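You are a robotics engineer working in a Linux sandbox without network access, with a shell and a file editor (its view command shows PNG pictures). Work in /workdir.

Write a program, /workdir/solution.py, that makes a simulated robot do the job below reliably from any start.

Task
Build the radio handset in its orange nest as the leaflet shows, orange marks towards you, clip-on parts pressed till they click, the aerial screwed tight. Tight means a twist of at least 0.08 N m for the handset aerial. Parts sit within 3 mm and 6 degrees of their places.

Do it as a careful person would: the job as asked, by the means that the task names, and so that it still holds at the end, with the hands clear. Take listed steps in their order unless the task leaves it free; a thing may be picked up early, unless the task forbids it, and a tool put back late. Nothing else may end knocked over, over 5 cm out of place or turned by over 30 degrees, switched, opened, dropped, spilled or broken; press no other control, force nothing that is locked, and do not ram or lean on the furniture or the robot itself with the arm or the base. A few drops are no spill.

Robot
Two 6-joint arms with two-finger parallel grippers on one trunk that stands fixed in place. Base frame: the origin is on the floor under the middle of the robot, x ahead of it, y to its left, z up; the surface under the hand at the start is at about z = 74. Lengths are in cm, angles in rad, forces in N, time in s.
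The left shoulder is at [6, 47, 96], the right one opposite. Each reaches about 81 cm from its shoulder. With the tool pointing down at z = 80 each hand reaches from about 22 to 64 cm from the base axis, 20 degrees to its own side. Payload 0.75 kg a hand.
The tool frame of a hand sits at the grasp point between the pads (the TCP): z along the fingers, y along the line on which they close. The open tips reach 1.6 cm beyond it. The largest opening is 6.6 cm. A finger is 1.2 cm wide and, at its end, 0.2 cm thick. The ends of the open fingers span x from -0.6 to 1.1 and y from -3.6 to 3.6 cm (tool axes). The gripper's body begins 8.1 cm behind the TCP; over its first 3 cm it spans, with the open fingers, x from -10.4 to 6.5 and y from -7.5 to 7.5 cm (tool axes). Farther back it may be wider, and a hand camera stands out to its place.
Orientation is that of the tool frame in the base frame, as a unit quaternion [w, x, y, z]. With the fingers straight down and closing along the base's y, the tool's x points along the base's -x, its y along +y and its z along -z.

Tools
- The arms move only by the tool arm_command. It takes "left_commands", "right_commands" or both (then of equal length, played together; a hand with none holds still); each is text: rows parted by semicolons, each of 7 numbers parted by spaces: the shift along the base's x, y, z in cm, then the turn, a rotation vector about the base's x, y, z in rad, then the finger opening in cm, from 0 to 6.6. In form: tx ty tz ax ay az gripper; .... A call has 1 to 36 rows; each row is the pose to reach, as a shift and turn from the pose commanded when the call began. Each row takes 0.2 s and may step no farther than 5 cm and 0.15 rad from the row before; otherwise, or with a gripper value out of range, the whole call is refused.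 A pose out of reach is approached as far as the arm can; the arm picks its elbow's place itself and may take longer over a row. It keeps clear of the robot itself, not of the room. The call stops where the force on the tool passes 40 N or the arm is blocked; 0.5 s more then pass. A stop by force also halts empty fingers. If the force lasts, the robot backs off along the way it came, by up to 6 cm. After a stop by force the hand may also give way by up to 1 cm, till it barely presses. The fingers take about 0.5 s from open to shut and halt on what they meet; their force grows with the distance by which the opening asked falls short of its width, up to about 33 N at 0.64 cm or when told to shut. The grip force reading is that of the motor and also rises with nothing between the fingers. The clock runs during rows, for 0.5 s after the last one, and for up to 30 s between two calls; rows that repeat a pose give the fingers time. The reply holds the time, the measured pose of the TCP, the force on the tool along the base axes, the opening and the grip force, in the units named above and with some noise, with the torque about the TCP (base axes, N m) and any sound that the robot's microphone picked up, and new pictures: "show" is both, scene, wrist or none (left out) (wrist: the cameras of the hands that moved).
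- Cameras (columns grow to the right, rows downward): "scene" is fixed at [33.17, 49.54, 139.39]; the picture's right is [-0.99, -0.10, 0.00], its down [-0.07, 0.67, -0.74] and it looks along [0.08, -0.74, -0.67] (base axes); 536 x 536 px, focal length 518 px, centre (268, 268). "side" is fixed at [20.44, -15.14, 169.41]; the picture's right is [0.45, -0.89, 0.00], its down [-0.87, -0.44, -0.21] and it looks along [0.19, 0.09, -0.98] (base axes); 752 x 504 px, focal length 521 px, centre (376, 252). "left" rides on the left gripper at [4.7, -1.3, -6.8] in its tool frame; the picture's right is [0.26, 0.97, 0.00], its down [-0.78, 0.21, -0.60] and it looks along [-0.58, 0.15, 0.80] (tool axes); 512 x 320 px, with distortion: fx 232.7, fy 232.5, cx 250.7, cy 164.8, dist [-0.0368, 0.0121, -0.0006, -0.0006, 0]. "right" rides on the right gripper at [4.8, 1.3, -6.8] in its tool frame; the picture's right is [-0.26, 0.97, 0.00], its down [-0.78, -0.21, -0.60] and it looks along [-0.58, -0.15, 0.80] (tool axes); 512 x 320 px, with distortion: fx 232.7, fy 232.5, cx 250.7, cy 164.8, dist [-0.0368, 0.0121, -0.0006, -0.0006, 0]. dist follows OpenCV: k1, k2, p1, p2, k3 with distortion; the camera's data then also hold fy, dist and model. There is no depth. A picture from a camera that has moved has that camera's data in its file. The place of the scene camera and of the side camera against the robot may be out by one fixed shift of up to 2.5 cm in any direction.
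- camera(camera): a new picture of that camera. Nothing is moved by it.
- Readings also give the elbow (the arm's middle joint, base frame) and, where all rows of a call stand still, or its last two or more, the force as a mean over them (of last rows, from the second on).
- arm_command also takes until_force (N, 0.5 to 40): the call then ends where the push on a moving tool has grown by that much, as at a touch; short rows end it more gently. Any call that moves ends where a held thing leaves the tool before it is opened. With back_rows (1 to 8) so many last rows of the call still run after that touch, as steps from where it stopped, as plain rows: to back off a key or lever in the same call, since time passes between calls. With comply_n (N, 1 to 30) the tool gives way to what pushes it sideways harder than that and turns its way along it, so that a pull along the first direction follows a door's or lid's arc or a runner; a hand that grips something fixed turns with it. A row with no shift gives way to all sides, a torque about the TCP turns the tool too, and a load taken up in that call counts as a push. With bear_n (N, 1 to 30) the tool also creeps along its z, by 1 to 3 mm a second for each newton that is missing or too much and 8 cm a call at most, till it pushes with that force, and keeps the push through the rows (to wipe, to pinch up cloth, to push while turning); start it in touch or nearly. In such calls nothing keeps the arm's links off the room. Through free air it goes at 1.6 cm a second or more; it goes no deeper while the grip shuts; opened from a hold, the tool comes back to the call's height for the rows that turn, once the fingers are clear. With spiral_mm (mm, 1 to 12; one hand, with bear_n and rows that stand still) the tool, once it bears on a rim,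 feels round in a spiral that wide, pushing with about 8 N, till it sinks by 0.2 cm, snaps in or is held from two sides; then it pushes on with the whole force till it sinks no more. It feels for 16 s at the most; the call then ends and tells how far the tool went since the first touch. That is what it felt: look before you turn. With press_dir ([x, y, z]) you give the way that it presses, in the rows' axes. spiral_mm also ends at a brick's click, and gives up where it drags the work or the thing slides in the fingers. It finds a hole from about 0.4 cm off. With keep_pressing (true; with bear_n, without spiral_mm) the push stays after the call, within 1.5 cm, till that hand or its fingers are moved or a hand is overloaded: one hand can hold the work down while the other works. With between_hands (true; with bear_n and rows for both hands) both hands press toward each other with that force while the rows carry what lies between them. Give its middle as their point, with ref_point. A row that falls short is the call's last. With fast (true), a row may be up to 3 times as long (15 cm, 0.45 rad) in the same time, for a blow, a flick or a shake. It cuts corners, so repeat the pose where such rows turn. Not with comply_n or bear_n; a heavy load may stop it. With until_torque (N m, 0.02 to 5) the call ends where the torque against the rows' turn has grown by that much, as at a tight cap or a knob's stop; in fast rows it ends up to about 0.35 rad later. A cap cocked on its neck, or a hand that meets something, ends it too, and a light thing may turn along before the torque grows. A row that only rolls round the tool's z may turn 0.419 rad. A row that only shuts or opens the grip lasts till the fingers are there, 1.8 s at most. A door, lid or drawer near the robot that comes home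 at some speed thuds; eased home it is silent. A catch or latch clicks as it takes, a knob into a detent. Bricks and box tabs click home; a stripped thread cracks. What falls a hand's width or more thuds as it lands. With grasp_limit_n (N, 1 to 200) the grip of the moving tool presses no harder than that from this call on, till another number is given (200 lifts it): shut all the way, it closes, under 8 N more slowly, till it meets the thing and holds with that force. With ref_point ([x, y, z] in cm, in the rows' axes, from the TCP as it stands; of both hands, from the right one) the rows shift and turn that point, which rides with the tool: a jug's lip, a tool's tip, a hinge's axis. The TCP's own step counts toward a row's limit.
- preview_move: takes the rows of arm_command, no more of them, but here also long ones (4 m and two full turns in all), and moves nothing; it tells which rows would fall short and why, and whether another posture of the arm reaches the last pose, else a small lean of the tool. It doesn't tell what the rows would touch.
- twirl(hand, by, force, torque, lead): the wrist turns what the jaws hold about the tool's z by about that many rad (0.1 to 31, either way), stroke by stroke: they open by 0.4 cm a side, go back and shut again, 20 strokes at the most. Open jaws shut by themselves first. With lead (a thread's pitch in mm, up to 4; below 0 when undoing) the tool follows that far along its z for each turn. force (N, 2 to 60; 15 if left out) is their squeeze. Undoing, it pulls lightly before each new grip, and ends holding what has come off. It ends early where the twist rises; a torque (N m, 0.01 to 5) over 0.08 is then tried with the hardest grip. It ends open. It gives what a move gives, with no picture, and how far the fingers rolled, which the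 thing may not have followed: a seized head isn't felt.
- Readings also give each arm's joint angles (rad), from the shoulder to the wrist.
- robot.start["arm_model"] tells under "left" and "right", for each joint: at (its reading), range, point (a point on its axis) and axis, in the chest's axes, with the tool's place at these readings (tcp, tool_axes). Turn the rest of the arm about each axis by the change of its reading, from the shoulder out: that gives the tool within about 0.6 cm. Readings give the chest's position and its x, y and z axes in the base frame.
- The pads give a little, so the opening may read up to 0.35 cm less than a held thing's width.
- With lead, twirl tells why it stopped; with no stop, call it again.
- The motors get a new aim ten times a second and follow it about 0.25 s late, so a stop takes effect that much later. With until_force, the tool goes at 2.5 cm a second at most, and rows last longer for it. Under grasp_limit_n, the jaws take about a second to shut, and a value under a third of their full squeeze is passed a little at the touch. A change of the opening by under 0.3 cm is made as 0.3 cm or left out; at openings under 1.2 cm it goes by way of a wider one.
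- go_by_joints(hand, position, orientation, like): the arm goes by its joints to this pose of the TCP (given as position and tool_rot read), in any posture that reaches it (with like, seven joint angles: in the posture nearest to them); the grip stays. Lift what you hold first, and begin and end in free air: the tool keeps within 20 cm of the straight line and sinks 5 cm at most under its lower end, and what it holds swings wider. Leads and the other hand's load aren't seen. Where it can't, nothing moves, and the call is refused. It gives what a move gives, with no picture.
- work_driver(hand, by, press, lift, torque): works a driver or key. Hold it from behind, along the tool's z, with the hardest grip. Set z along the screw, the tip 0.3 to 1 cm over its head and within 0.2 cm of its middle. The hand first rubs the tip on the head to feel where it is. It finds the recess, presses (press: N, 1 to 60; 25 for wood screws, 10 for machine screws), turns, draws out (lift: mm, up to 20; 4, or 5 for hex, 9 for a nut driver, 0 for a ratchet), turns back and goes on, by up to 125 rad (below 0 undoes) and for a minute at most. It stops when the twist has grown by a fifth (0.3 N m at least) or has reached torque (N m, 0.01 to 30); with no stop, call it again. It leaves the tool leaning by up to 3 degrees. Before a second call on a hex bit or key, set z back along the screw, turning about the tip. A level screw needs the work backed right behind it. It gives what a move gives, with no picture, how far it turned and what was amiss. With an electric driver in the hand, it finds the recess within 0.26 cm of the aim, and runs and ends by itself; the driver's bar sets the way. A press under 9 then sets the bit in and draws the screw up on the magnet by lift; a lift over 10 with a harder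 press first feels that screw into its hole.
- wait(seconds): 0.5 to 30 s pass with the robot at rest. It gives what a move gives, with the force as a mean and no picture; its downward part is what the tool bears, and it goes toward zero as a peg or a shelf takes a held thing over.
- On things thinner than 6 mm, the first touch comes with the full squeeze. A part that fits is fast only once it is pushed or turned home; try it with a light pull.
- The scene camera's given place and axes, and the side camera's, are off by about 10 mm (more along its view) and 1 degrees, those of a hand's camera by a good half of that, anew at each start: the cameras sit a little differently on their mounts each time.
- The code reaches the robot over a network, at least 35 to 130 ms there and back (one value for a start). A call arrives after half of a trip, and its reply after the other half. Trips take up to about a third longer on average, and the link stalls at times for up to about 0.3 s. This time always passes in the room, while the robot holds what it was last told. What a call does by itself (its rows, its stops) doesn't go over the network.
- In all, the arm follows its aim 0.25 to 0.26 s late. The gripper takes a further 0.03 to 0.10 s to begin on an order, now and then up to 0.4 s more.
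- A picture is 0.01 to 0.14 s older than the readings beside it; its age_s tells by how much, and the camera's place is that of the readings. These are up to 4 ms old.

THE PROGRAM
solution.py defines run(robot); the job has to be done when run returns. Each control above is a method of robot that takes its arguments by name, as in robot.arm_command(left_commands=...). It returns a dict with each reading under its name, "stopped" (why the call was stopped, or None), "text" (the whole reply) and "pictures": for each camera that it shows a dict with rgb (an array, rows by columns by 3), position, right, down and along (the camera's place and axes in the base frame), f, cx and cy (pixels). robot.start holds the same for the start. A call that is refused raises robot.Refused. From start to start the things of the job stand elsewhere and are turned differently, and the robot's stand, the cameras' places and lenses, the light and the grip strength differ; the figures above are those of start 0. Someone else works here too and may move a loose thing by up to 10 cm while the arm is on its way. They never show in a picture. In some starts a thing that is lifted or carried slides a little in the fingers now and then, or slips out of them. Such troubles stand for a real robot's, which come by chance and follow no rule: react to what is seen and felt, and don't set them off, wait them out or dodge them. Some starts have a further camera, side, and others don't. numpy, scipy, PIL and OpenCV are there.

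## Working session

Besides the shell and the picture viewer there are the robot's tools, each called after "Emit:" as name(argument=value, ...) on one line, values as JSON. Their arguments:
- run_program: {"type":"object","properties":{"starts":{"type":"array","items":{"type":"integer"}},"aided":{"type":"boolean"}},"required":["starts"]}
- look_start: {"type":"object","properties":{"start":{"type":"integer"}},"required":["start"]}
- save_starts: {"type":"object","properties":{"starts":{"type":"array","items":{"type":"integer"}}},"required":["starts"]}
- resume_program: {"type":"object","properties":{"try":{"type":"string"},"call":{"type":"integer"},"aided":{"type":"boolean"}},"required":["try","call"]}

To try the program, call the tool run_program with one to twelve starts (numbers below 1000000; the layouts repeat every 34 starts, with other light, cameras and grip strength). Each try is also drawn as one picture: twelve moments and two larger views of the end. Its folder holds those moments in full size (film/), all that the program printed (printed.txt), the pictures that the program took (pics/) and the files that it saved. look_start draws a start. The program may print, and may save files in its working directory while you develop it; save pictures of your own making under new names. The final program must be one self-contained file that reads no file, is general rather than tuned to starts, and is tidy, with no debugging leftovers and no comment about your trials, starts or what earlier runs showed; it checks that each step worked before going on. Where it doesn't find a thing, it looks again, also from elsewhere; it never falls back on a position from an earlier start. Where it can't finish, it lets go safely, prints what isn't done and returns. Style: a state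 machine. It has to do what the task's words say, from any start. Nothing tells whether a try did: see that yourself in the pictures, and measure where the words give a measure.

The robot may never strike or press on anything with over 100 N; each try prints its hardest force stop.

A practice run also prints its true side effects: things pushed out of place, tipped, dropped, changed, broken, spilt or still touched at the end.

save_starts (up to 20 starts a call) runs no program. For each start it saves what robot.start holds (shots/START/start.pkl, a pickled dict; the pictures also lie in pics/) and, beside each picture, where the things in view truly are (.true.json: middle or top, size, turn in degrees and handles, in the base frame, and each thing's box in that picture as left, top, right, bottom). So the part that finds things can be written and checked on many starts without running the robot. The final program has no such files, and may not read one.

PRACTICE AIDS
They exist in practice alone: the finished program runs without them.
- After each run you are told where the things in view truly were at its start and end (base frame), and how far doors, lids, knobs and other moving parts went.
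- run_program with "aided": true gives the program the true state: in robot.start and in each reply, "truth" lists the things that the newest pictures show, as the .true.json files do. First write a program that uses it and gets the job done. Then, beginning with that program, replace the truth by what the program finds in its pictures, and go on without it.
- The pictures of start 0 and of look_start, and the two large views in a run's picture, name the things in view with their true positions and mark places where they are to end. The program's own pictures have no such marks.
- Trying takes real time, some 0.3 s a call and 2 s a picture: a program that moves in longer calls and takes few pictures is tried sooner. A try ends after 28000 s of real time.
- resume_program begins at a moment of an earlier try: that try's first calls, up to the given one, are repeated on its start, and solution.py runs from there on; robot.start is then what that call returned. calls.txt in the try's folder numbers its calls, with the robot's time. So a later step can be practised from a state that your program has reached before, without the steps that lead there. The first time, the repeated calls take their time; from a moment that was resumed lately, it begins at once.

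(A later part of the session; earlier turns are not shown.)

```bash
cd /workdir; cat src/70_work.py
```

```text
# ---------------------------------------------------------------- taking parts up and fitting them


def note(*words):
    print(*words)


def bell(offset, spread):
    return np.exp(-0.5 * (offset / spread) ** 2) / spread


class Seeker:
    """Where to set a part down next, given where it has been blocked and how the arm tends to miss."""

    SPAN = np.linspace(-0.4, 0.4, 41)
    PLACES = np.stack(np.meshgrid(SPAN, SPAN), -1)

    def __init__(self, doubt):
        far = np.linalg.norm(self.PLACES, axis=-1)
        self.chances = bell(far, doubt) + 0.15 * bell(far, 2.5 * doubt)
        self.drift, self.wanted = np.zeros(2), np.zeros(2)

    def aim(self):
        self.wanted = self.PLACES.reshape(-1, 2)[cv2.GaussianBlur(self.chances, (0, 0), 2.2).argmax()]
        return self.wanted - self.drift

    def landed(self, place):
        self.drift += 0.5 * np.clip(place - self.wanted, -0.2, 0.2)

    def blocked(self, place):
        self.chances *= 1 - 0.85 * np.exp(-(np.linalg.norm(self.PLACES - place, axis=-1) / 0.08) ** 4)


class Worker(Looker):
    """What the hands can do with a part."""

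    def __init__(self, robot):
        super().__init__(robot)
        self.pad_gives = []

    def reach_for(self, hand, part, move):
        """Brings the open fingers round a part, with a last look on the way; gives the tool's goal."""
        view = hand.travel(part.pose @ move.reach @ shift(z=-STANDOFF), self.scene.relief(), move.opening, look=True)
        if self.see(view, part) < 0.35:
            part.doubted = True
            raise Setback(f'the {part.name} is not where it was')
        goal, relief = part.pose @ move.reach, self.scene.relief(without=[part])
        if not np.isfinite(hand.postures(goal[None])[1] + relief.crowding(goal[None], move.grasp.width, move.opening - 0.3, 0.0)):
            raise Setback(f'there is no room to take the {part.name} so')
        hand.glide(goal @ shift(z=-0.7), 1.2)
        hand.learn(goal @ shift(z=-0.7))
        hand.glide(goal, hand.SLOW)
        hand.settle(goal, 0.15, tries=2)
        return goal

    def take(self, hand, part, move):
        """Grips a part. The crystal's two long sides look alike; if the grip shows them swapped, it is let go again."""
        goal, grasp = self.reach_for(hand, part, move), move.grasp
        note('   miss', hand.miss(goal).round(2))
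        hand.grip(0.0, grasp.hold.squeeze)
        give = grasp.width - hand.arm.width
        note('   width', hand.arm.width, 'of', grasp.width, 'miss', hand.miss(goal).round(2), hand.arm.reply[hand.side + '_gripper_force'])
        missed = not -0.2 < give < min(0.45, 0.7 * grasp.width)
        swapped = (part.name == 'crystal' and grasp.width > 1 and not missed
                   and (hand.arm.width + np.median(self.pad_gives or 0.11) > 1.35) != (grasp.width > 1.35))
        if missed or swapped:
            hand.grip(move.opening)
            if swapped:
                part.local, part.ends_alike = part.local @ part.about_middle(ON_EDGE), True
            self.scene.put(part, self.scene.nest, part.pose, spreads(part.pose, np.eye(3), 0.04, 0.15))
            part.sure = self.see(hand.glide(hand.pose @ shift(z=-STANDOFF), look=True), part) > 0.4 and swapped
            if missed:
                raise Setback(f'the fingers did not close on the {part.name}')
            return False
        if part.name in ('case', 'battery', 'board'):
            self.pad_gives.append(give)
        pose = nudge(hand.pose, gap(hand.pose, goal) * [0, 1, 0, 1, 0, 1]) @ inverse(grasp.pose)
        self.scene.put(part, hand, pose, np.zeros((6, 6)))
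        hand.load, hand.held_width = part, hand.arm.width
        hand.may_have_slid(1.0)
        return True

    def lift(self, hand):
        self.see(hand.glide(raised(hand.pose, 1.5), look=True), hand.load)

    def tool_for(self, hand, target, like):
        """The tool pose, nearest to like, at which the load lies at the target."""
        part = hand.load
        return part.nearest(target, like @ part.local) @ inverse(part.local)

    def let_go(self, hand, play):
        hand.arm.lean = np.zeros(6)
        hand.arm.send([hand.arm.aim_for(hand.arm.joints, 0)])
        hand.grip(min(WIDEST, hand.arm.width + 0.2 + 2 * play))
        hand.load = None

    def put_down(self, hand, move):
        part = hand.load
        view = hand.travel(raised(self.tool_for(hand, move.target, move.drop), 1.5), self.scene.relief(), look=True)
        hand.may_have_slid(0.5)
        self.see(view, part)
        goal = self.tool_for(hand, move.target, move.drop)
        hand.glide(raised(goal, -0.15), hand.SLOW)
        note('   miss', hand.miss(goal).round(2))
        pose = part.pose
        self.let_go(hand, PLAY)
        self.scene.lay(part, pose)
        part.sure = self.see(hand.glide(hand.pose @ shift(z=-STANDOFF), look=True), part) > 0.4 and not part.faint

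    def put_aside(self, hand, grasp):
        """Lays the load down as it is held, where it is easiest to take on to its seat from."""
        part, relief = hand.load, self.scene.relief()
        held = Planner(part, [hand], 0.5, [Grasp(inverse(part.local), grasp.width, grasp.hold, 0.0)])
        steady = part.rests + (UPSIDE_DOWN,) * (part.name == 'crystal')
        for (rests, height), homes in product(((steady, 0.0), (steady, 0.3), (steady, 0.7), ([part.pose[:3, :3]], 1.2)), held.HOMES):
            moves = [move for stop in held.stops(relief, homes, rests, height) if np.isfinite((move := held.link(stop, stop)).cost)]
            if moves:
                break
        else:
            raise Setback(f'there is nowhere to lay the {part.name} down')
        onward = Planner(part, list(self.hands.values()))
        seat = onward.rate(self.scene.seat_of(part), relief, seat=True)
        self.put_down(hand, min(moves, key=lambda move: move.cost / 2 + min(onward.link(onward.rate(move.target, relief), seat).cost, 30)))

    def turn_over(self, hand, grasp):
        """The crystal's ends look alike, but only one clicks in: this one is taken out and laid down as the wrong one."""
        part = hand.load
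        part.local, part.ends_alike = part.local @ part.about_middle(UPSIDE_DOWN if part.pose[2, 2] > 0 else UPRIGHT), False
        hand.may_have_slid(1.5)
        self.see(hand.glide(raised(hand.pose, 2.5), look=True), part)
        self.put_aside(hand, grasp)

    def hover(self, hand, goal):
        """The lowest pose over the goal in which hand and load are well clear of all things."""
        return raised(goal, max(0, 1.1 - self.scene.relief().headroom(goal[None], hand.points(), 0.8)[0]))

    def vantage(self, hand, goal):
        """A pose near the goal from which the camera sees the load's host, and the load against a ground that is unlike it."""
        part, view = hand.load, hand.blank(hand.arm.width)
        host, across = self.scene.named[part.host], unit(goal[:3, 1] * [1, 1, 0])
        held = visible_edges(view, part.shape, view.sees(part)).points
        choices = []
        for x, y in ((0, 0), (0, 4), (0, -4), (0, 6), (0, -6), (3, 0), (-3, 0), (5, 0), (-5, 0)):
            pose = self.hover(hand, shift(*(y * across + x * np.cross(Z, across))) @ goal)
            camera = pose @ hand.calibration.mount
            back = inverse(camera)
            screens = [(body.shape, back @ (pose @ body.local if body is part else body.pose))
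                       for body in self.scene.others(view, host) if body is part or body.fitted]
            worth = min(len(visible_edges(view, host.shape, back @ host.pose, screens).index), 200)
            if part.name == 'button' and len(held):
                eye, points = apply(inverse(host.pose), camera[:3, 3]), apply(inverse(host.pose) @ pose @ part.local, held)
                worth -= 150 * host.shape.hides(eye, eye + 4 * (points - eye)).mean()
            choices.append((worth - 8 * np.linalg.norm((pose - goal)[:3, 3]) - 20 * hand.postures(pose[None], 0)[1][0], pose))
        return max(choices, key=lambda choice: choice[0])[1]

    def line_up(self, hand, move):
        """Looks at the load and its host, and brings the load to just over its seat."""
        part = hand.load

        def above():
            return raised(self.tool_for(hand, self.scene.seat_of(part) @ shift(x=part.slack / 2), move.drop), part.entry + 0.85)

        spot = self.vantage(hand, above())
        note('   vantage', (spot - above())[:3, 3].round(1))
        view = hand.travel(spot, self.scene.relief(), look=True)
        hand.may_have_slid(0.6)
        self.see(view, part)
        hover = self.hover(hand, above())
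        if np.linalg.norm((hover - hand.pose)[:2, 3]) > 1:
            over = line(hand.pose, hover, 12)
            top = max(self.hover(hand, pose)[2, 3] for pose in over)
            way = [over[0], *(raised(pose, top - pose[2, 3]) for pose in over), hover]
            self.see(hand.run(hand.joints_along(way), 1.5, look=True), part)
        height = hand.miss(above())[2]
        if height > 1:
            hand.glide(self.hover(hand, above()))
            view = hand.glide(above(), 0.8, look=height > 2.5)
            if view:
                self.see(view, part)
        return raised(above(), -part.entry - 0.85)

    def peck(self, hand, goal, seeker):
        """Sets the load down lightly at the most promising place; gives how far from its seat it rests."""
        part = hand.load
        foot = part.local[:3, 3]
        hand.land(shift(*seeker.aim()) @ raised(goal, part.entry - 0.15), 1.0)
        first = hand.miss(goal, foot)
        seeker.landed(first[:2])
        if first[2] > part.entry + 0.6 or np.linalg.norm(first[:2]) > 1.0:
            raise Setback(f'the {part.name} is held up well short of its seat')
        hand.press(foot, 10)
        note('   peck', seeker.wanted.round(2), first.round(2), hand.miss(goal, foot).round(2), hand.arm.force, hand.arm.clicked, hand.arm.width)
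        return hand.miss(goal, foot)

    def seek(self, hand, move):
        """Tries place after place till the load sinks in and, if it can be pressed hard enough, clicks."""
        part = hand.load
        foot = part.local[:3, 3]
        hand.arm.clicked = False
        for doubt, pecks in ((0.05, 7), (0.08, 14)):
            goal, seeker, highest = self.line_up(hand, move), Seeker(doubt), -np.inf
            if move.grasp.hold.squeeze < FULL_SQUEEZE:
                hand.grip(0.0)
            for _ in range(pecks):
                miss = self.peck(hand, goal, seeker)
                highest = max(highest, min(miss[2], part.entry + 0.3))
                sunk = miss[2] < max(0.75 * part.entry, highest - 0.2)
                if part.joint == 'loose' and sunk and (miss[2] < 0.12 or np.linalg.norm(miss[:2]) < 0.15):
                    return self.take_up_slack(hand, goal)
                if part.joint == 'thread' and sunk:
                    part.caught = True
                    return
                if part.joint == 'clip' and (sunk or hand.arm.clicked):
                    if self.clip(hand, goal, foot, (16, 22, 28, 33)) or hand.miss(goal, foot)[2] < (0.2 if part.faint else -0.08):
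                        return
                seeker.blocked(miss[:2])
        raise Setback(f'the {part.name} does not go in')

    def take_up_slack(self, hand, goal):
        """Slides a load that has slack in its pocket up to the wall at its seat."""
        part = hand.load
        if part.slack:
            hand.press(part.local[:3, 3], 7, -8 * part.pose[:3, 0])
            note('   slid', hand.miss(goal, part.local[:3, 3]).round(2), hand.arm.force)

    def clip(self, hand, goal, point, forces):
        """Presses ever harder till a click is heard."""
        for force in forces:
            if hand.arm.clicked or hand.miss(goal, point)[2] < -0.35:
                break
            hand.press(point, force)
            note('   press', force, hand.miss(goal, point).round(2), hand.arm.force, hand.arm.clicked)
        return hand.arm.clicked

    def sweep(self, hand, pose, axis):
        """The turns of the tool about the axis between which a stroke is to run, clockwise from above."""
        angles = np.linspace(-2, 2, 41)
        tools = np.array([spun(pose, angle, axis) for angle in angles])
        joints, cost = hand.postures(tools, 3)
        cost += 0.01 * np.abs(angles)
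        cost[np.abs(joints - np.unwrap(joints, axis=0) - (joints - np.unwrap(joints, axis=0))[20]).max(axis=1) > 1] = np.inf
        cost[np.isinf(self.scene.relief().crowding(tools, hand.arm.width, hand.arm.width + 0.9))] += 10
        low = high = 20
        while high - low < 14 and min(cost[low - 1], cost[high + 1]) < max(cost[20] + 1, 2 if high - low > 6 else 9):
            low, high = (low - 1, high) if cost[low - 1] <= cost[high + 1] else (low, high + 1)
        if high - low < 3:
            raise Setback(f'the {hand.side} hand has no room to turn')
        return angles[high], angles[low]

    def screw(self, hand):
        """Runs the load down stroke by stroke, and ends with short, firm ones; tells whether it was felt to be tight.

        Each stroke bears down, to keep the handset in its nest, and balks where the twist stops it or has grown. Jolts in the
        nest inch the battery along: the fingers shut from one side and turn drawing to the other, so that it keeps to its wall.
        """
        part, arm = hand.load, hand.arm
        pose, foot = hand.pose, part.local[:3, 3]
        axis, width, way = apply(pose, foot), arm.width, self.scene.named['case'].pose[:3, 0]
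        first, last = self.sweep(hand, pose, axis)
        note('   sweep', first, last)
        start, firm, balks, trim, free = 0.0, False, 0, 0.15 * Z, []
        while part.turned < THREAD + 12:
            before, force = raised(pose, hand.miss(pose, foot)[2]), -14 * Z if firm else -8 * Z - 3 * way
            hand.press(foot, -force[2])
            arm.send(hand.orbit(before, axis, start, last, force), 0.0, until_torque=0.14 + 0.04 * balks * (part.turned < THREAD))
            reached = rotvec(hand.pose[:3, :3] @ pose[:3, :3].T)[2]
            part.turned += start - reached
            felt = np.r_[hand.miss(pose, foot)[:2], arm.reply[hand.side + '_ft_torque'][2]]
            change = felt - np.median(free[-5:], axis=0) if len(free) > 1 else np.zeros(3)
            balked = bool(arm.reply['stopped']) or change[2] > 0.09 or part.turned > THREAD and np.linalg.norm(change[:2]) > 0.3
            note('   stroke', round(start - reached, 2), round(part.turned, 1), felt.round(2), change.round(2), hand.miss(before, foot)[2].round(2), arm.force, 'firm' * int(firm), 'balked' * int(balked))
            balks = balks + 1 if balked and firm else 0
            if balks >= (2 if part.turned > THREAD + 0.8 else 4):
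                return True
            if not (firm or balked) and start - reached > 0.2:
                free.append(felt)
            firm = balked or part.turned + first - last > THREAD + 0.2
            start, aside = (min(first, last + 0.7), 0 * way) if firm else (first, 0.15 * way)
            ahead = aside + trim + 0.4 * firm * Z
            still, back = arm.aim_for(arm.joints, 0), hand.orbit(shift(*ahead) @ pose, axis + ahead, reached, start)
            arm.send([still, still, *back, back[-1]], [0.0] + [width + 0.85] * (len(back) + 2))
            trim = trim if firm else np.clip(trim - 0.4 * (hand.miss(pose, foot) - aside), -0.5, 0.6)
            note('   back', hand.miss(pose, foot).round(2))
            hand.settle(shift(*aside) @ spun(pose, start, axis), 0.2, foot, tries=4)
            hand.grip(0.0, 25 if firm else 13)
            note('   grip', hand.miss(pose, foot).round(2))
            if abs(arm.width - width) > 0.2:
                raise Setback(f'the fingers lost the {part.name}')
        return False

    def leave(self, hand):
        """Lets go of the load where it is, and looks at it from a little higher."""
        part = hand.load
        pose = part.nearest(self.scene.seat_of(part), part.pose)
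        spread = (0.005, 0.04) if hand.arm.clicked else (0.03, 0.15)
        self.let_go(hand, SEAT_PLAY)
        self.scene.put(part, self.scene.nest, pose, spreads(pose, np.eye(3), *spread))
        part.sure = False
        self.see(hand.glide(raised(hand.pose, 3.0), look=True), part)
        if hand.arm.lost:
            hand.arm.regain()
        note('   seated off', self.scene.offset(part).round(2))

    def push(self, hand, part):
        """Presses the part down with the shut fingers till it clicks."""
        spot = {'cover': (-1.6, 0.4, COVER_TOP), 'board': (-1, -0.3, BOARD_TOP)}.get(part.name)
        place = apply(part.pose, spot) if spot else np.r_[part.middle[:2], apply(part.pose, part.shape.hull)[:, 2].max()]
        tools = np.array([frame(turn(yaw * Z) @ turn(tilt * Y) @ DOWN) for yaw in np.radians(np.arange(0, 360, 15))
                          for tilt in np.radians(np.arange(-40, 41, 8))])
        tips = np.c_[PAD_X - 0.45 * np.sign(tools[:, 2, 0]), 0 * tools[:, 2, 0], TIP + 0 * tools[:, 2, 0]]
        tools[:, :3, 3] = place - np.einsum('nij,nj->ni', tools[:, :3, :3], tips)
        joints, cost = hand.postures(tools, 6)
        cost += 3 * tools[:, 2, 0] ** 2 + 0.3 * np.abs(joints - hand.arm.joints).max(axis=1)
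        cost += self.scene.relief(without=[part]).crowding(tools, 0, 0, 1.3)
        if np.isinf(cost.min()):
            raise Setback(f'there is no room to press on the {part.name}')
        goal, tip = tools[cost.argmin()], tips[cost.argmin()]
        note('   push', cost.min().round(1), np.degrees(np.arcsin(goal[2, 0])).round())
        hand.travel(raised(goal, 2.0), self.scene.relief(), 0.0)
        hand.land(goal, 1.0)
        note('   landed', hand.miss(goal, tip).round(2))
        self.clip(hand, goal, tip, (14, 21, 27, 32, 35))
        hand.glide(raised(hand.pose, 2.0))

    def sits(self, part):
        """Whether a part that has just been let go is seen at its seat, at once or at a closer look."""
        views = []
        while True:
            offset = self.scene.offset(part)
            if self.last_share > 0.4 and np.linalg.norm(offset[:3]) < 0.07 and np.linalg.norm(offset[3:] * [1, 1, 0.5]) < 0.22:
                sighting = self.finder.compare([self.last_view, *views[:-1]], part, [part.pose])
                note('   sits', round(sighting.merit, 2), round(sighting.lead, 2), part.alike(sighting.pose, part.pose))
                if part.joint == 'thread' or sighting.lead > 0.08 or len(views) == 2:
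                    return part.joint == 'thread' or sighting.lead < 0.08 or part.alike(sighting.pose, part.pose)
            if len(views) == 2:
                return False
            views.append(self.close_look(part, part.pose, views))
            self.see(views[-1], part)

    def missing(self, parts):
        """Those of these fitted parts that cannot be seen at their seats."""
        views = []
        while parts and len(views) < 4:
            views.append(self.close_look(parts[0], parts[0].pose, views))
            shares = self.scene.take_in(views[-1])
            note('   review', ' '.join(f'{other.name}:{share:.2f}' for other, share in shares.items()))
            parts = [part for part in parts if shares.get(part, 0) < 0.3]
        return parts

    def set_down(self, hand):
        """As a last resort: lowers the load on to whatever is under it and lets go."""
        if hand.holding:
            part = hand.load
            with suppress(Setback):
                hand.glide(raised(hand.pose, -self.scene.relief().headroom(hand.pose[None], hand.points(), 0.1)[0]), 0.3)
            self.scene.lose(part)
            self.let_go(hand, PLAY)
            hand.glide(raised(hand.pose, 5.0))

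    def come_free(self, hand, move):
        """After a setback: leaves the hand empty and clear of all things."""
        part = hand.load
        if part and part.caught:
            self.leave(hand)
            if self.last_share < 0.3:
                self.scene.lose(part)
        elif part and not hand.holding:
            hand.load = None
            self.scene.lose(part)
        if self.scene.nest.known and self.scene.relief().headroom(hand.pose[None], hand.points(), 1.0)[0] < 3:
            hand.glide(raised(hand.pose, 3.0))
        if hand.arm.lost:
            hand.arm.regain()
        if hand.load:
            self.put_aside(hand, move.grasp)
            part.sure = False
```

```bash
cd /workdir; cat src/75_order.py src/80_build.py
```

```text
# ---------------------------------------------------------------- what to move next


class Foreman:
    """Chooses the next move: that of the part that is due, unless another has to be shifted first."""

    def __init__(self, scene, hands):
        self.scene, self.hands = scene, list(hands.values())
        self.outlooks = {}

    def loose(self):
        return [part for part in self.scene.parts if not part.fitted]

    def relief_for(self, part):
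        """How things will stand when the part is due, but for the loose ones."""
        index = self.scene.parts.index(part)
        return self.scene.relief(without=self.scene.parts[index:], fitted=self.scene.parts[:index])

    def chain(self, part, slack):
        """The moves that take the due part to its seat, or any other there by way of a free place on the table."""
        scene, later = self.scene, None if part is self.loose()[0] else self.relief_for(part)
        return Planner(part, self.hands, slack).chain(part.pose, scene.relief(without=[part]), scene.seat_of(part), later)

    def gets_shut_in(self, part):
        """Whether the part can be taken up now, but hardly once the handset has grown."""
        if np.linalg.norm(part.middle - self.scene.nest.middle) > 20:
            return False
        planner, (place, later) = Planner(part, self.hands), self.outlooks.get(part, (np.zeros(3), 0))
        if np.linalg.norm(place - part.middle) > 0.7:
            _, later = self.outlooks[part] = part.middle, planner.ease(part.pose, self.relief_for(part))
        return later > 12 and planner.ease(part.pose, self.scene.relief(without=self.loose())) < min(later - 6, 30)

    def in_the_way(self, part, slack):
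        """The loose parts that make it hard to take this one up or to fit it, the worst first."""
        planner, seat = Planner(part, self.hands, slack), self.scene.seat_of(part)

        def hardship(*gone):
            relief = self.scene.relief(without=[part, *gone])
            return min(planner.ease(part.pose, relief), 50) + min(planner.rate(seat, relief, seat=True).costs.min(), 50)

        def distance(other):
            return min(np.linalg.norm(apply(other.pose, other.shape.table[::8, :3]) - place, axis=1).min() for place in (part.middle, seat[:3, 3]))

        near = sorted((other for other in self.loose() if other is not part and other.known and distance(other) < 13), key=distance)
        now, best = hardship(), hardship(*near)
        if best > now - planner.REGRASP:
            return []
        return sorted(near, key=lambda other: min(hardship(other), now - 1) + 0.01 * distance(other) - 0.5 * (hardship(*(set(near) - {other})) > best + 1))

    def moves_for(self, part, spared):
        """The part and its moves, or one that is in its way and the moves of that; None if there is no way."""
        for slack in (1.0, 0.3, 0.05):
            chain = self.chain(part, slack)
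            if not chain or sum(move.cost for move in chain) > 16:
                for other in self.in_the_way(part, slack)[:3]:
                    if other not in spared and (moves := self.chain(other, slack)):
                        return other, moves
            if chain:
                return part, chain
        return None

    def next_moves(self, spared=()):
        """A part, and the moves that take it to its seat, if there is a way; the spared parts are not shifted before they are due."""
        due, *later = self.loose()
        if due.caught:
            planner = Planner(due, self.hands, 0.5)
            seat = planner.rate(due.pose, self.scene.relief(without=[due]), seat=True)
            return due, [move for move in [planner.link(seat, seat)] if np.isfinite(move.cost)]
        urgent = [part for part in later if part.known and part not in spared and self.gets_shut_in(part)]
        for part in (*urgent, due):
            if found := self.moves_for(part, spared):
                return found
        return due, []
# ---------------------------------------------------------------- the job


class Step(Enum):
    SURVEY = auto()
    CHOOSE = auto()
    SEARCH = auto()
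    LOCATE = auto()
    PLAN = auto()
    PICK = auto()
    LAY = auto()
    INSERT = auto()
    TURN_OVER = auto()
    SCREW = auto()
    RELEASE = auto()
    PRESS = auto()
    VERIFY = auto()
    REVIEW = auto()
    PRESS_AGAIN = auto()
    RECOVER = auto()
    FINISH = auto()
    DONE = auto()


class Job:
    """The state machine. Each step is a method that gives the next step, or raises a setback."""

    MOST_SETBACKS, MOST_PICKS, MOST_SEARCHES, MOST_DEAD_ENDS = 40, 16, 6, 4

    def __init__(self, robot):
        self.robot, self.worker = robot, Worker(robot)
        self.scene, self.foreman = self.worker.scene, Foreman(self.worker.scene, self.worker.hands)
        self.part = self.move = self.hand = None
        self.surveyed = self.last_move = self.home = self.tight = False
        self.setbacks = self.recoveries = self.dead_ends = self.failed_picks = 0
        self.picks, self.searches, self.unclipped = Counter(), Counter(), []

    def advance(self, step):
        try:
            return getattr(self, step.name.lower())()
        except (Setback, self.robot.Refused) as trouble:
            print(f'Setback in {step.name}: {trouble}')
            self.setbacks += 1
            if step in (Step.PICK, Step.INSERT, Step.SCREW):
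                self.part.mishaps.append(self.hand.pose)
            return Step.RECOVER if self.setbacks < self.MOST_SETBACKS else Step.FINISH

    def survey(self):
        worker = self.worker
        for hand in worker.hands.values():
            hand.arm.regain()
        views = [view for side in SIDES for view in worker.calibrate(side)]
        bench = worker.finder.region()
        worker.pick_out(worker.look_over(bench, 24, views, 12), self.scene.parts, bench)
        self.surveyed = True
        return Step.CHOOSE

    def choose(self):
        """What has to be found out before the next move. A part that is not due yet may stay lost for now."""
        loose = self.foreman.loose()
        if self.unclipped:
            return Step.PRESS_AGAIN
        if not loose or any(hand.arm.popped for hand in self.worker.hands.values()):
            return Step.REVIEW
        for self.part in loose:
            if self.part.known and self.part.doubted:
                return Step.LOCATE
        self.part = loose[0]
        if self.picks[self.part] >= self.MOST_PICKS or not self.part.known and self.searches[self.part] >= self.MOST_SEARCHES:
            return Step.FINISH
        if not self.part.known or any(not part.known and self.searches[part] < 2 for part in loose):
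            return Step.SEARCH
        return Step.PLAN if self.part.sure else Step.LOCATE

    def search(self):
        lost = [part for part in self.foreman.loose() if not part.known]
        self.searches.update(lost)
        self.worker.search(lost, max(self.searches[part] for part in lost))
        self.worker.false_leads = [(part, place) for part, place in self.worker.false_leads if part.known]
        return Step.CHOOSE

    def locate(self):
        part = self.part
        if self.worker.inspect(part):
            self.searches[part] = 0
            part.caught &= np.linalg.norm(self.scene.offset(part) * [3, 3, 0, 1, 1, 0.3]) < 0.6
        else:
            self.give_up_place(f'The {part.name} is not where it was thought to be.')
        return Step.CHOOSE

    def give_up_place(self, reason):
        """The part is to be sought anew, and first elsewhere."""
        print(reason)
        self.worker.false_leads.append((self.part, self.part.middle))
        self.scene.lose(self.part)
        self.failed_picks = 0

    def plan(self):
        self.part, moves = self.foreman.next_moves({part for part, count in self.picks.items() if count > 3})
        note('   plan', self.part.name, [(move.side, round(float(move.cost), 1), round(float(np.degrees(np.arcsin(move.drop[2, 0]))))) for move in moves])
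        if not moves or self.failed_picks >= 3:
            self.dead_ends += not moves
            self.give_up_place(f'The {self.part.name} cannot be taken from where it seems to be.')
            return Step.CHOOSE if self.dead_ends < self.MOST_DEAD_ENDS else Step.FINISH
        self.move, self.last_move = moves[0], len(moves) == 1
        return Step.PICK if self.part.sure else Step.LOCATE

    def pick(self):
        self.picks[self.part] += 1
        self.failed_picks += 1
        self.hand = self.worker.hands[self.move.side]
        if not self.worker.take(self.worker.use(self.move.side), self.part, self.move):
            return Step.CHOOSE
        self.failed_picks = 0
        if self.part.caught:
            return Step.SCREW
        self.worker.lift(self.hand)
        return Step.INSERT if self.last_move else Step.LAY

    def lay(self):
        self.worker.put_down(self.hand, self.move)
        return Step.CHOOSE

    def insert(self):
        self.home = False
        try:
            self.worker.seek(self.hand, self.move)
        except Setback:
            if not (self.hand.holding and self.hand.arm.clicked):
                raise
        self.home = self.part.joint == 'loose' or self.part.joint == 'clip' and self.hand.arm.clicked
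        return Step.TURN_OVER if self.part.name == 'crystal' and not self.home else Step.RELEASE

    def turn_over(self):
        self.worker.turn_over(self.hand, self.move.grasp)
        return Step.CHOOSE

    def screw(self):
        self.tight, self.home = self.worker.screw(self.hand), True
        return Step.RELEASE

    def release(self):
        """A thread that has only caught is gripped anew, in the way that is best for turning."""
        self.worker.leave(self.hand)
        return Step.VERIFY if self.home else Step.CHOOSE if self.part.caught else Step.PRESS

    def press(self):
        try:
            self.worker.push(self.hand, self.part)
        except Setback:
            if not self.hand.arm.clicked:
                raise
            self.worker.come_free(self.hand, self.move)
        self.home = self.hand.arm.clicked
        return Step.VERIFY

    def verify(self):
        """A click shows that a clip is home; any other part has to be seen at its seat."""
        part = self.part
        part.fitted = self.home and (part.joint == 'clip' or self.worker.sits(part))
        if not part.fitted:
            part.sure = False
            raise Setback(f'the {part.name} is not home')
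        print(f'The {part.name} is fitted.')
        return Step.CHOOSE

    def review(self):
        """Looks the handset over: at the end, and after a pop, which tells that a clip has come undone."""
        missing, popped = self.worker.missing(self.scene.exposed), False
        for hand in self.worker.hands.values():
            popped, hand.arm.popped = popped or hand.arm.popped, False
        for part in missing:
            print(f'The {part.name} is no longer at its seat.')
            self.scene.lose(part)
        if popped and not missing:
            self.unclipped = [part for part in self.scene.exposed if part.joint == 'clip']
        return Step.CHOOSE if self.unclipped or self.foreman.loose() else Step.FINISH

    def press_again(self):
        self.hand.arm.clicked = False
        self.worker.push(self.worker.use(self.hand.side), self.unclipped.pop())
        if self.hand.arm.clicked:
            self.unclipped = []
        return Step.CHOOSE

    def recover(self):
        self.recoveries += 1
        for hand in self.worker.hands.values():
            if self.recoveries > 2:
                self.worker.set_down(hand)
            self.worker.come_free(hand, self.move)
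        self.recoveries = 0
        return Step.CHOOSE if self.surveyed else Step.SURVEY

    def finish(self):
        for side, hand in self.worker.hands.items():
            for action in (lambda: self.worker.come_free(hand, self.move), lambda: self.worker.set_down(hand), lambda: self.worker.park(side)):
                with suppress(Setback, self.robot.Refused):
                    action()
        undone = [part.name for part in self.foreman.loose()]
        if undone:
            print(f'Not fitted: {", ".join(undone)}.')
        else:
            print('The handset is built.' if self.tight else 'All parts are fitted, but the aerial was not felt to be tight.')
        return Step.DONE


def run(robot):
    job, step = Job(robot), Step.SURVEY
    while step is not Step.DONE:
        step = job.advance(step)
```

```bash
cd /workdir; cat src/55_motion.py src/40_arm.py
```

```text
# ---------------------------------------------------------------- moving a hand


class HandView(View):
    """A picture from a hand's camera."""

    def __init__(self, picture, hand, width):
        super().__init__(picture)
        self.hand, self.joints, self.width = hand, hand.arm.joints, width
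        block_fingers(self, hand.calibration.mount, self.width)

    @property
    def pose(self):
        return self.hand.calibration.tool(self.joints) @ self.hand.calibration.mount

    def sees(self, body):
        """The body's pose in the camera's axes, as far as it is known."""
        return inverse(self.pose) @ body.pose


def line(start, goal, count):
    step = np.r_[rotvec(goal[:3, :3] @ start[:3, :3].T), (goal - start)[:3, 3]]
    return [frame(turn(k * step[:3]) @ start[:3, :3], start[:3, 3] + k * step[3:]) for k in np.linspace(0, 1, count)]


class Hand:
    """An arm with its gripper and camera, moved in true poses."""

    FAST, SLOW, TURN = 4.2, 0.5, 0.135

    def __init__(self, robot, side, belief):
        self.robot, self.side, self.belief = robot, side, belief
        self.arm = Arm(robot, side)
        view = View(robot.start['pictures'][side])
        mount, _ = find_mount(view, inverse(self.arm.linkage.tool(self.arm.joints)) @ view.told, self.arm.width)
        self.calibration = Calibration(self.arm.linkage, mount)
        belief.reset(self.calibration, np.diag(Calibration.SPREADS ** 2))
        self.load, self.held_width, self.trunk = None, 0.0, 17.6
        self.parking = frame(turn(-0.6 * SIDES[side] * Z) @ DOWN, (30, 43 * SIDES[side], 101))

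    @property
    def pose(self):
        return self.calibration.tool(self.arm.joints)

    def joints_for(self, tool):
        return np.clip(self.calibration.joints_for(tool), LOWEST - 0.05, HIGHEST + 0.05)

    def postures(self, tools, stiffness=2):
        """The readings at many tool poses and what speaks against each; stiffness weighs a stretched elbow."""
        joints = self.calibration.joints_for(tools, self.arm.joints)
        cost = strain(joints) + stiffness * np.maximum(0, 1.15 - joints[:, 2]) ** 2
        near = np.isfinite(cost) & (tools[:, 0, 3] < self.trunk + 20)
        cost[near] += np.where(self.meets_trunk(joints[near]), np.inf, 0)
        return joints, cost

    def meets_trunk(self, joints):
        corners = placed(self.arm.linkage.tool(joints), CORNERS)
        return ((corners[..., 0] < self.trunk) & (corners[..., 2] < 87.5)).any(axis=1)

    def joints_along(self, tools):
        path = np.unwrap([self.calibration.joints_for(tool) for tool in tools], axis=0)
        return np.clip(path, LOWEST - 0.05, HIGHEST + 0.05)

    def run(self, path, stride, opening=None, look=False):
        """Goes along a dense path of joint angles, easing in and out, at most stride a row."""
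        tools = [self.arm.linkage.tool(joints) for joints in path]
        steps = np.array([gap(a, b) for a, b in zip(tools, tools[1:])]).reshape(-1, 2, 3)
        lengths = np.maximum((np.linalg.norm(steps, axis=2) / [self.TURN, stride]).max(axis=1),
                             np.abs(np.diff(path, axis=0)).max(axis=1) / 0.16)
        marks = np.r_[0, np.cumsum(lengths)]
        speeds, ramp = np.ones(1), 1.5 + stride / 2
        while speeds.sum() < marks[-1] or speeds.max() * ramp > len(speeds) + 1:
            counts = np.arange(1, len(speeds) + 2)
            speeds = np.minimum(1, np.minimum(counts, counts[::-1]) / ramp)
        places = np.cumsum(speeds) * marks[-1] / speeds.sum()
        rows = np.array([np.interp(places, marks, angles) for angles in np.transpose(path)]).T
        if look:
            self.arm.follow([*rows, rows[-1]], opening, show='wrist')
        else:
            self.arm.follow(rows, opening)
        if self.load and not self.holding:
            raise Setback(f'the {self.load.name} has left the fingers')
        return self.view(self.arm.reply) if look else None

    @property
    def holding(self):
        return self.load is not None and self.arm.width > max(0.5 * self.held_width, self.held_width - 0.9)

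    def may_have_slid(self, amount):
        pads = apply(inverse(self.load.local), [PAD_X, 0, 1])
        self.belief.loosen(self.load, amount ** 2 * spreads(self.load.local, np.eye(3), (0.015, 0.035, 0.015), (0.15, 0.03, 0.12), pads))

    def view(self, reply):
        self.belief.drift(self.calibration, self.arm.joints)
        return HandView(reply['pictures'][self.side], self, self.arm.width)

    def swing(self, joints, look=False):
        """Goes straight by the joints; for free air only."""
        self.arm.bias /= 2
        return self.run(np.linspace(self.arm.joints, joints, 20), self.FAST, look=look)

    def glide(self, goal, stride=2.0, opening=None, look=False):
        """Goes in a straight line."""
        return self.run(self.joints_along(line(self.pose, goal, 8)), stride, opening, look)

    def points(self, opening=None):
        """Points on the gripper and its load, in the tool's axes."""
        groups = list(gripper_points(*np.sort([self.arm.width, opening or self.arm.width]).round(1)))
        return np.vstack(groups + ([apply(self.load.local, self.load.shape.table[::5, :3])] if self.load else []))

    def travel(self, goal, relief, opening=None, look=False):
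        """Goes up, over all things and down to the goal."""
        start, points = self.pose, self.points(opening)
        for rise in (0, 1.5, 3, 5, 7, 9, 12, 15):
            top = max(start[2, 3], goal[2, 3]) + rise
            up, down = (self.joints_along(line(pose, raised(pose, top - pose[2, 3]), 6)) for pose in (start, goal))
            over = np.linspace(up[-1], down[-1], 30)
            tools = np.array([self.calibration.tool(joints) for joints in over])
            if relief.headroom(tools, points, 1.5).min() > 1.5 and not self.meets_trunk(over[1:-1]).any():
                break
        self.arm.bias /= 2
        return self.run(np.vstack([up, over, down[::-1]]), self.FAST, opening, look)

    def miss(self, goal, point=(PAD_X, 0, TIP)):
        """How far a point of the tool is from where the goal wants it."""
        return apply(self.pose, point) - apply(goal, point)

    def learn(self, goal):
        """Makes up, from now on, for some of what the arm has missed a goal in free air by."""
        self.arm.bias = self.arm.bias + 0.4 * (self.arm.joints - self.joints_for(goal))

    def settle(self, goal, tolerance, point=(PAD_X, 0, TIP), tries=5):
        for _ in range(tries):
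            miss = self.miss(goal, point)
            if np.linalg.norm(miss * [1, 1, 0.5]) < tolerance:
                break
            self.arm.follow([self.joints_for(goal)])
            self.learn(goal)

    def land(self, goal, height):
        """Comes straight down on the goal from this height over it."""
        above = raised(goal, height)
        lift = raised(self.pose, above[2, 3] - self.pose[2, 3])
        way = [lift] * 2 if lift[2, 3] > self.pose[2, 3] + 0.3 else []
        way += [above] * 2 + [raised(goal, height * share) for share in (0.6, 0.3, 0.1, 0)]
        self.arm.follow(self.joints_along(way))

    def press(self, point, force, sideways=0 * X):
        """Pushes a point of the tool down, and perhaps sideways, with about these forces."""
        arm, joints = self.arm, self.arm.joints
        point = apply(arm.linkage.tool(joints), point)
        lean = np.clip(np.linalg.pinv(arm.linkage.jacobian(joints, point))[:, 3:] @ sideways / 0.03, -1, 1)
        aim = arm.aim_for(joints, lean) + arm.give(joints, sideways - force * Z, point)
        arm.send([arm.aim + (aim - arm.aim) * share for share in (0.5, 1, 1)])

    def orbit(self, pose, axis, start, end, force=0 * Z):
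        """The aims that take the tool round an upright axis, from one turn of the pose to another, pushing with a force."""
        angles = np.linspace(start, end, int(abs(end - start) / 0.13) + 2)
        path = self.joints_along([spun(pose, angle, axis) for angle in angles])
        return [self.arm.aim_for(joints, 0.6 * np.clip((joints - before) / 0.002, -1, 1)) + self.arm.give(joints, force)
                for before, joints in zip(path, path[1:])]

    def blank(self, width):
        """A view that only tells what the fingers hide when they are so far apart."""
        return HandView(self.robot.start['pictures'][self.side], self, width)

    def grip(self, opening, squeeze=FULL_SQUEEZE):
        self.arm.send([self.arm.aim], opening, grasp_limit_n=squeeze)

    def aimed(self, eyes, targets, azimuths):
        """The tool poses from which the camera sees the targets just beyond the fingertips, with these azimuths upwards."""
        along = unit(np.subtract(targets, eyes))
        right = unit(np.cross(along, spins(2, azimuths)[..., 0]))
        return frame(np.stack([right, np.cross(along, right), along], -1) @ turn(-0.2 * X), eyes) @ inverse(self.calibration.mount)

    def viewpoints(self, targets, distance, relief):
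        """Tool poses that can be taken to see one of the targets from this far, and what speaks against each."""
        compass = np.arange(8) * np.pi / 4
        ways = [Z] + [unit(Z + lean * turn(bearing * Z) @ X) for lean in (0.35, 0.85) for bearing in compass]
        targets, ways, azimuths = map(np.array, zip(*product(targets, ways, compass)))
        tools = self.aimed(targets + distance * ways, targets, azimuths)
        joints, costs = self.postures(tools, 1)
        keep = (costs < 4) & (tools[:, 2, 2] < -0.5)
        keep[keep] = relief.headroom(tools[keep], np.vstack(gripper_points(WIDEST, WIDEST))[::2], 2.0) > 2.0
        return tools[keep], costs[keep] + 0.25 * np.abs(joints[keep] - self.arm.joints).max(axis=1)
# ---------------------------------------------------------------- the arms

SIDES = {'left': 1, 'right': -1}
UPPER_ARM, FOREARM, HAND = np.array([5.955, 0, 30.0]), 30.0, 19.97
CRANK = np.arctan2(UPPER_ARM[0], UPPER_ARM[2])
LOWEST = np.array([-2.9, -1.7, CRANK + 0.27, -2.9, 0.25, -2.93])
HIGHEST = np.array([2.9, 1.2, 2.9, 2.9, 2.08, 2.93])
DOWN = np.diag([-1.0, 1.0, -1.0])
WIDEST = 6.6

# The joints are springs (N m per rad) that sag under the arm's weight and stick within a band (rad).
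STIFFNESS = np.array([90.0, 225.0, 215.0, 48.0, 78.0, 20.0])
SAG_BY_TOOL = np.array([0, 0.15, 0.10, 0.35, 0.35, 0]) * 1e-3
SAG_BY_WRIST = np.array([0, 0.26, 0.23, 0, 0, 0]) * 1e-3
BAND = np.array([4.3, 2.5, 8.0, 1.5, 1.5, 3.5]) * 1e-3
BAND_BY_SAG = np.array([0, 0.5, 0, 0, 0, 0])


class Setback(Exception):
    """A step did not work out; the message says how."""


def strain(joints):
    """What speaks against postures; without bound where they cannot be taken."""
    room = np.minimum(joints - LOWEST, HIGHEST - joints)
    cost = (np.maximum(0, 1 - room / [0.2, 0.2, 0.25, 0.3, 0.25, 0.25]) ** 2) @ [1, 2, 4, 2, 3, 1] + 0.15 * joints[..., 3] ** 2
    return np.where((room > 0).all(axis=-1), cost, np.inf)


def spins(axis, angles):
    """Rotations about the y (1) or z (2) axis."""
    out = np.zeros(np.shape(angles) + (3, 3))
    a, b = (axis + 1) % 3, (axis + 2) % 3
    out[..., axis, axis] = 1
    out[..., a, a] = out[..., b, b] = np.cos(angles)
    out[..., b, a] = np.sin(angles)
    out[..., a, b] = -out[..., b, a]
    return out


class Linkage:
    """The geometry of one arm: waist, shoulder, elbow, forearm roll, wrist pitch, wrist roll."""

    def __init__(self, side, chest):
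        self.shoulder = np.asarray(chest, float) + [6.0, 47.0 * SIDES[side], 0]
        self.signs = np.where([1, 0, 0, 1, 0, 1], -SIDES[side], 1)

    def chain(self, joints):
        """The tool's pose, and a point on and the direction of each joint's axis."""
        rotation, place, points, axes = np.eye(3), self.shoulder + 0 * joints[..., :3], [], []
        links = (0 * Z, UPPER_ARM, 0 * Z, FOREARM * Z, 0 * Z, HAND * Z)
        for axis, sign, angle, link in zip((2, 1, 1, 2, 1, 2), self.signs, np.transpose(joints), links):
            rotation = rotation @ spins(axis, sign * angle)
            points.append(place)
            axes.append(sign * rotation[..., axis])
            place = place + rotation @ link
        return frame(rotation, place), np.array(points), np.array(axes)

    def tool(self, joints):
        return self.chain(joints)[0]

    def jacobian(self, joints, point=None):
        """How the tool turns, and how a point on it shifts, for each joint (base axes)."""
        tool, points, axes = self.chain(joints)
        return np.c_[axes, np.cross(axes, (tool[:3, 3] if point is None else point) - points)].T

    def solve(self, poses):
        """Joint angles for one tool pose or many; out of reach, the elbow comes out straight."""
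        wrist = poses[..., :3, 3] - HAND * poses[..., :3, 2] - self.shoulder
        upper = np.linalg.norm(UPPER_ARM)
        bend = np.arccos(np.clip(((wrist ** 2).sum(axis=-1) - upper ** 2 - FOREARM ** 2) / (2 * upper * FOREARM), -1, 1))
        waist = np.arctan2(wrist[..., 1], wrist[..., 0])
        lean = (np.arctan2(np.hypot(wrist[..., 0], wrist[..., 1]), wrist[..., 2])
                - np.arctan2(FOREARM * np.sin(bend), upper + FOREARM * np.cos(bend)))
        rest = np.swapaxes(spins(2, waist) @ spins(1, lean + bend), -1, -2) @ poses[..., :3, :3]
        return self.signs * np.stack([waist, lean - CRANK, bend + CRANK, np.arctan2(rest[..., 1, 2], rest[..., 0, 2]),
                                      np.arccos(np.clip(rest[..., 2, 2], -1, 1)),
                                      np.arctan2(rest[..., 2, 1], -rest[..., 2, 0])], -1)

    def sag(self, joints):
        tool, points, axes = self.chain(joints)
        return (SAG_BY_TOOL * np.cross(tool[:3, 3] - points, axes)[:, 2]
                + SAG_BY_WRIST * np.cross(points[4] - points, axes)[:, 2])


class Arm:
    """Moves one arm in the joint angles that its motors read, making up for sag and friction."""

    def __init__(self, robot, side):
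        self.robot, self.side = robot, side
        self.linkage = Linkage(side, robot.start['chest position'])
        self.bias, self.lean = np.zeros(6), np.zeros(6)
        self.aim, self.opening = None, WIDEST
        self.clicked, self.popped, self.lost = False, False, True
        self.read(robot.start)

    def read(self, reply):
        self.reply = reply
        joints = np.delete(reply[self.side + '_joint angles'], 2)
        missing = reply[self.side + '_position'] - self.linkage.tool(joints)[:3, 3]
        self.joints = joints + np.linalg.pinv(self.linkage.jacobian(joints)[3:]) @ missing
        self.width = reply[self.side + '_width']
        self.force = np.array(reply.get(self.side + '_mean force', reply[self.side + '_wrist_force']), float)
        self.clicked |= any(word in str(reply.get('heard')) for word in ('snap', 'click'))
        self.popped |= 'pop' in str(reply.get('heard'))

    def regain(self):
        """Makes the commanded pose known again; for free air only."""
        aim = np.clip(self.joints - self.linkage.sag(self.joints), LOWEST - 0.1, HIGHEST + 0.1)
        pose = self.linkage.tool(aim)
        self.aim, self.bias, self.lean = aim, np.zeros(6), np.zeros(6)
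        with suppress(self.robot.Refused):
            self.read(self.robot.go_by_joints(hand=self.side, position=pose[:3, 3].tolist(), like=np.insert(aim, 2, 0).tolist(),
                                              orientation=np.roll(Rotation.from_matrix(pose[:3, :3]).as_quat(), 1).tolist()))
            self.lost = False

    def aim_for(self, joints, lean):
        sag = self.linkage.sag(joints)
        return joints - sag - self.bias + lean * (BAND + BAND_BY_SAG * np.abs(sag))

    def send(self, aims, openings=None, **options):
        """Commands these joint angles, a row each, or more rows where the step is too long for one."""
        rows, before = [], self.aim
        for aim, opening in zip(aims, np.broadcast_to(self.opening if openings is None else openings, len(aims))):
            step = np.linalg.norm(gap(self.linkage.tool(before), self.linkage.tool(aim)).reshape(2, 3), axis=1)
            count = int(max(step / [0.145, 4.8])) + 1
            rows += [(before + (aim - before) * k / count, opening) for k in range(1, count + 1)]
            before = aim
        while rows:
            now, rows = rows[:36], rows[36:]
            origin = self.linkage.tool(self.aim)
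            poses = [self.linkage.tool(aim) for aim, _ in now]
            text = ';'.join(' '.join(f'{number:.5f}' for number in (*(pose - origin)[:3, 3],
                                                                    *rotvec(pose[:3, :3] @ origin[:3, :3].T), opening))
                            for pose, (_, opening) in zip(poses, now))
            self.read(self.robot.arm_command(**{self.side + '_commands': text}, **({} if rows else options)))
            self.aim, self.opening = now[-1]
            if self.reply['stopped']:
                self.aim, self.lost = self.aim_for(self.joints, 0), True
                if 'until_torque' in options and 'torque' in self.reply['stopped']:
                    return
                raise Setback(f'the {self.side} arm was stopped: {self.reply["stopped"]}')

    def follow(self, path, openings=None, **options):
        """Goes through these joint angles, leaning on each joint the way that it has to go."""
        aims, before = [], self.joints
        for joints in path:
            self.lean = np.clip(self.lean + (joints - before) / 0.001, -1, 1)
            aims.append(self.aim_for(joints, self.lean))
            before = joints
        self.send(aims, openings, **options)

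    def give(self, joints, force, point=None, torque=(0, 0, 0)):
        """By how much the joints yield when the tool pushes with this force at a point."""
        return self.linkage.jacobian(joints, point).T @ np.r_[torque, np.asarray(force) / 100] / STIFFNESS
```

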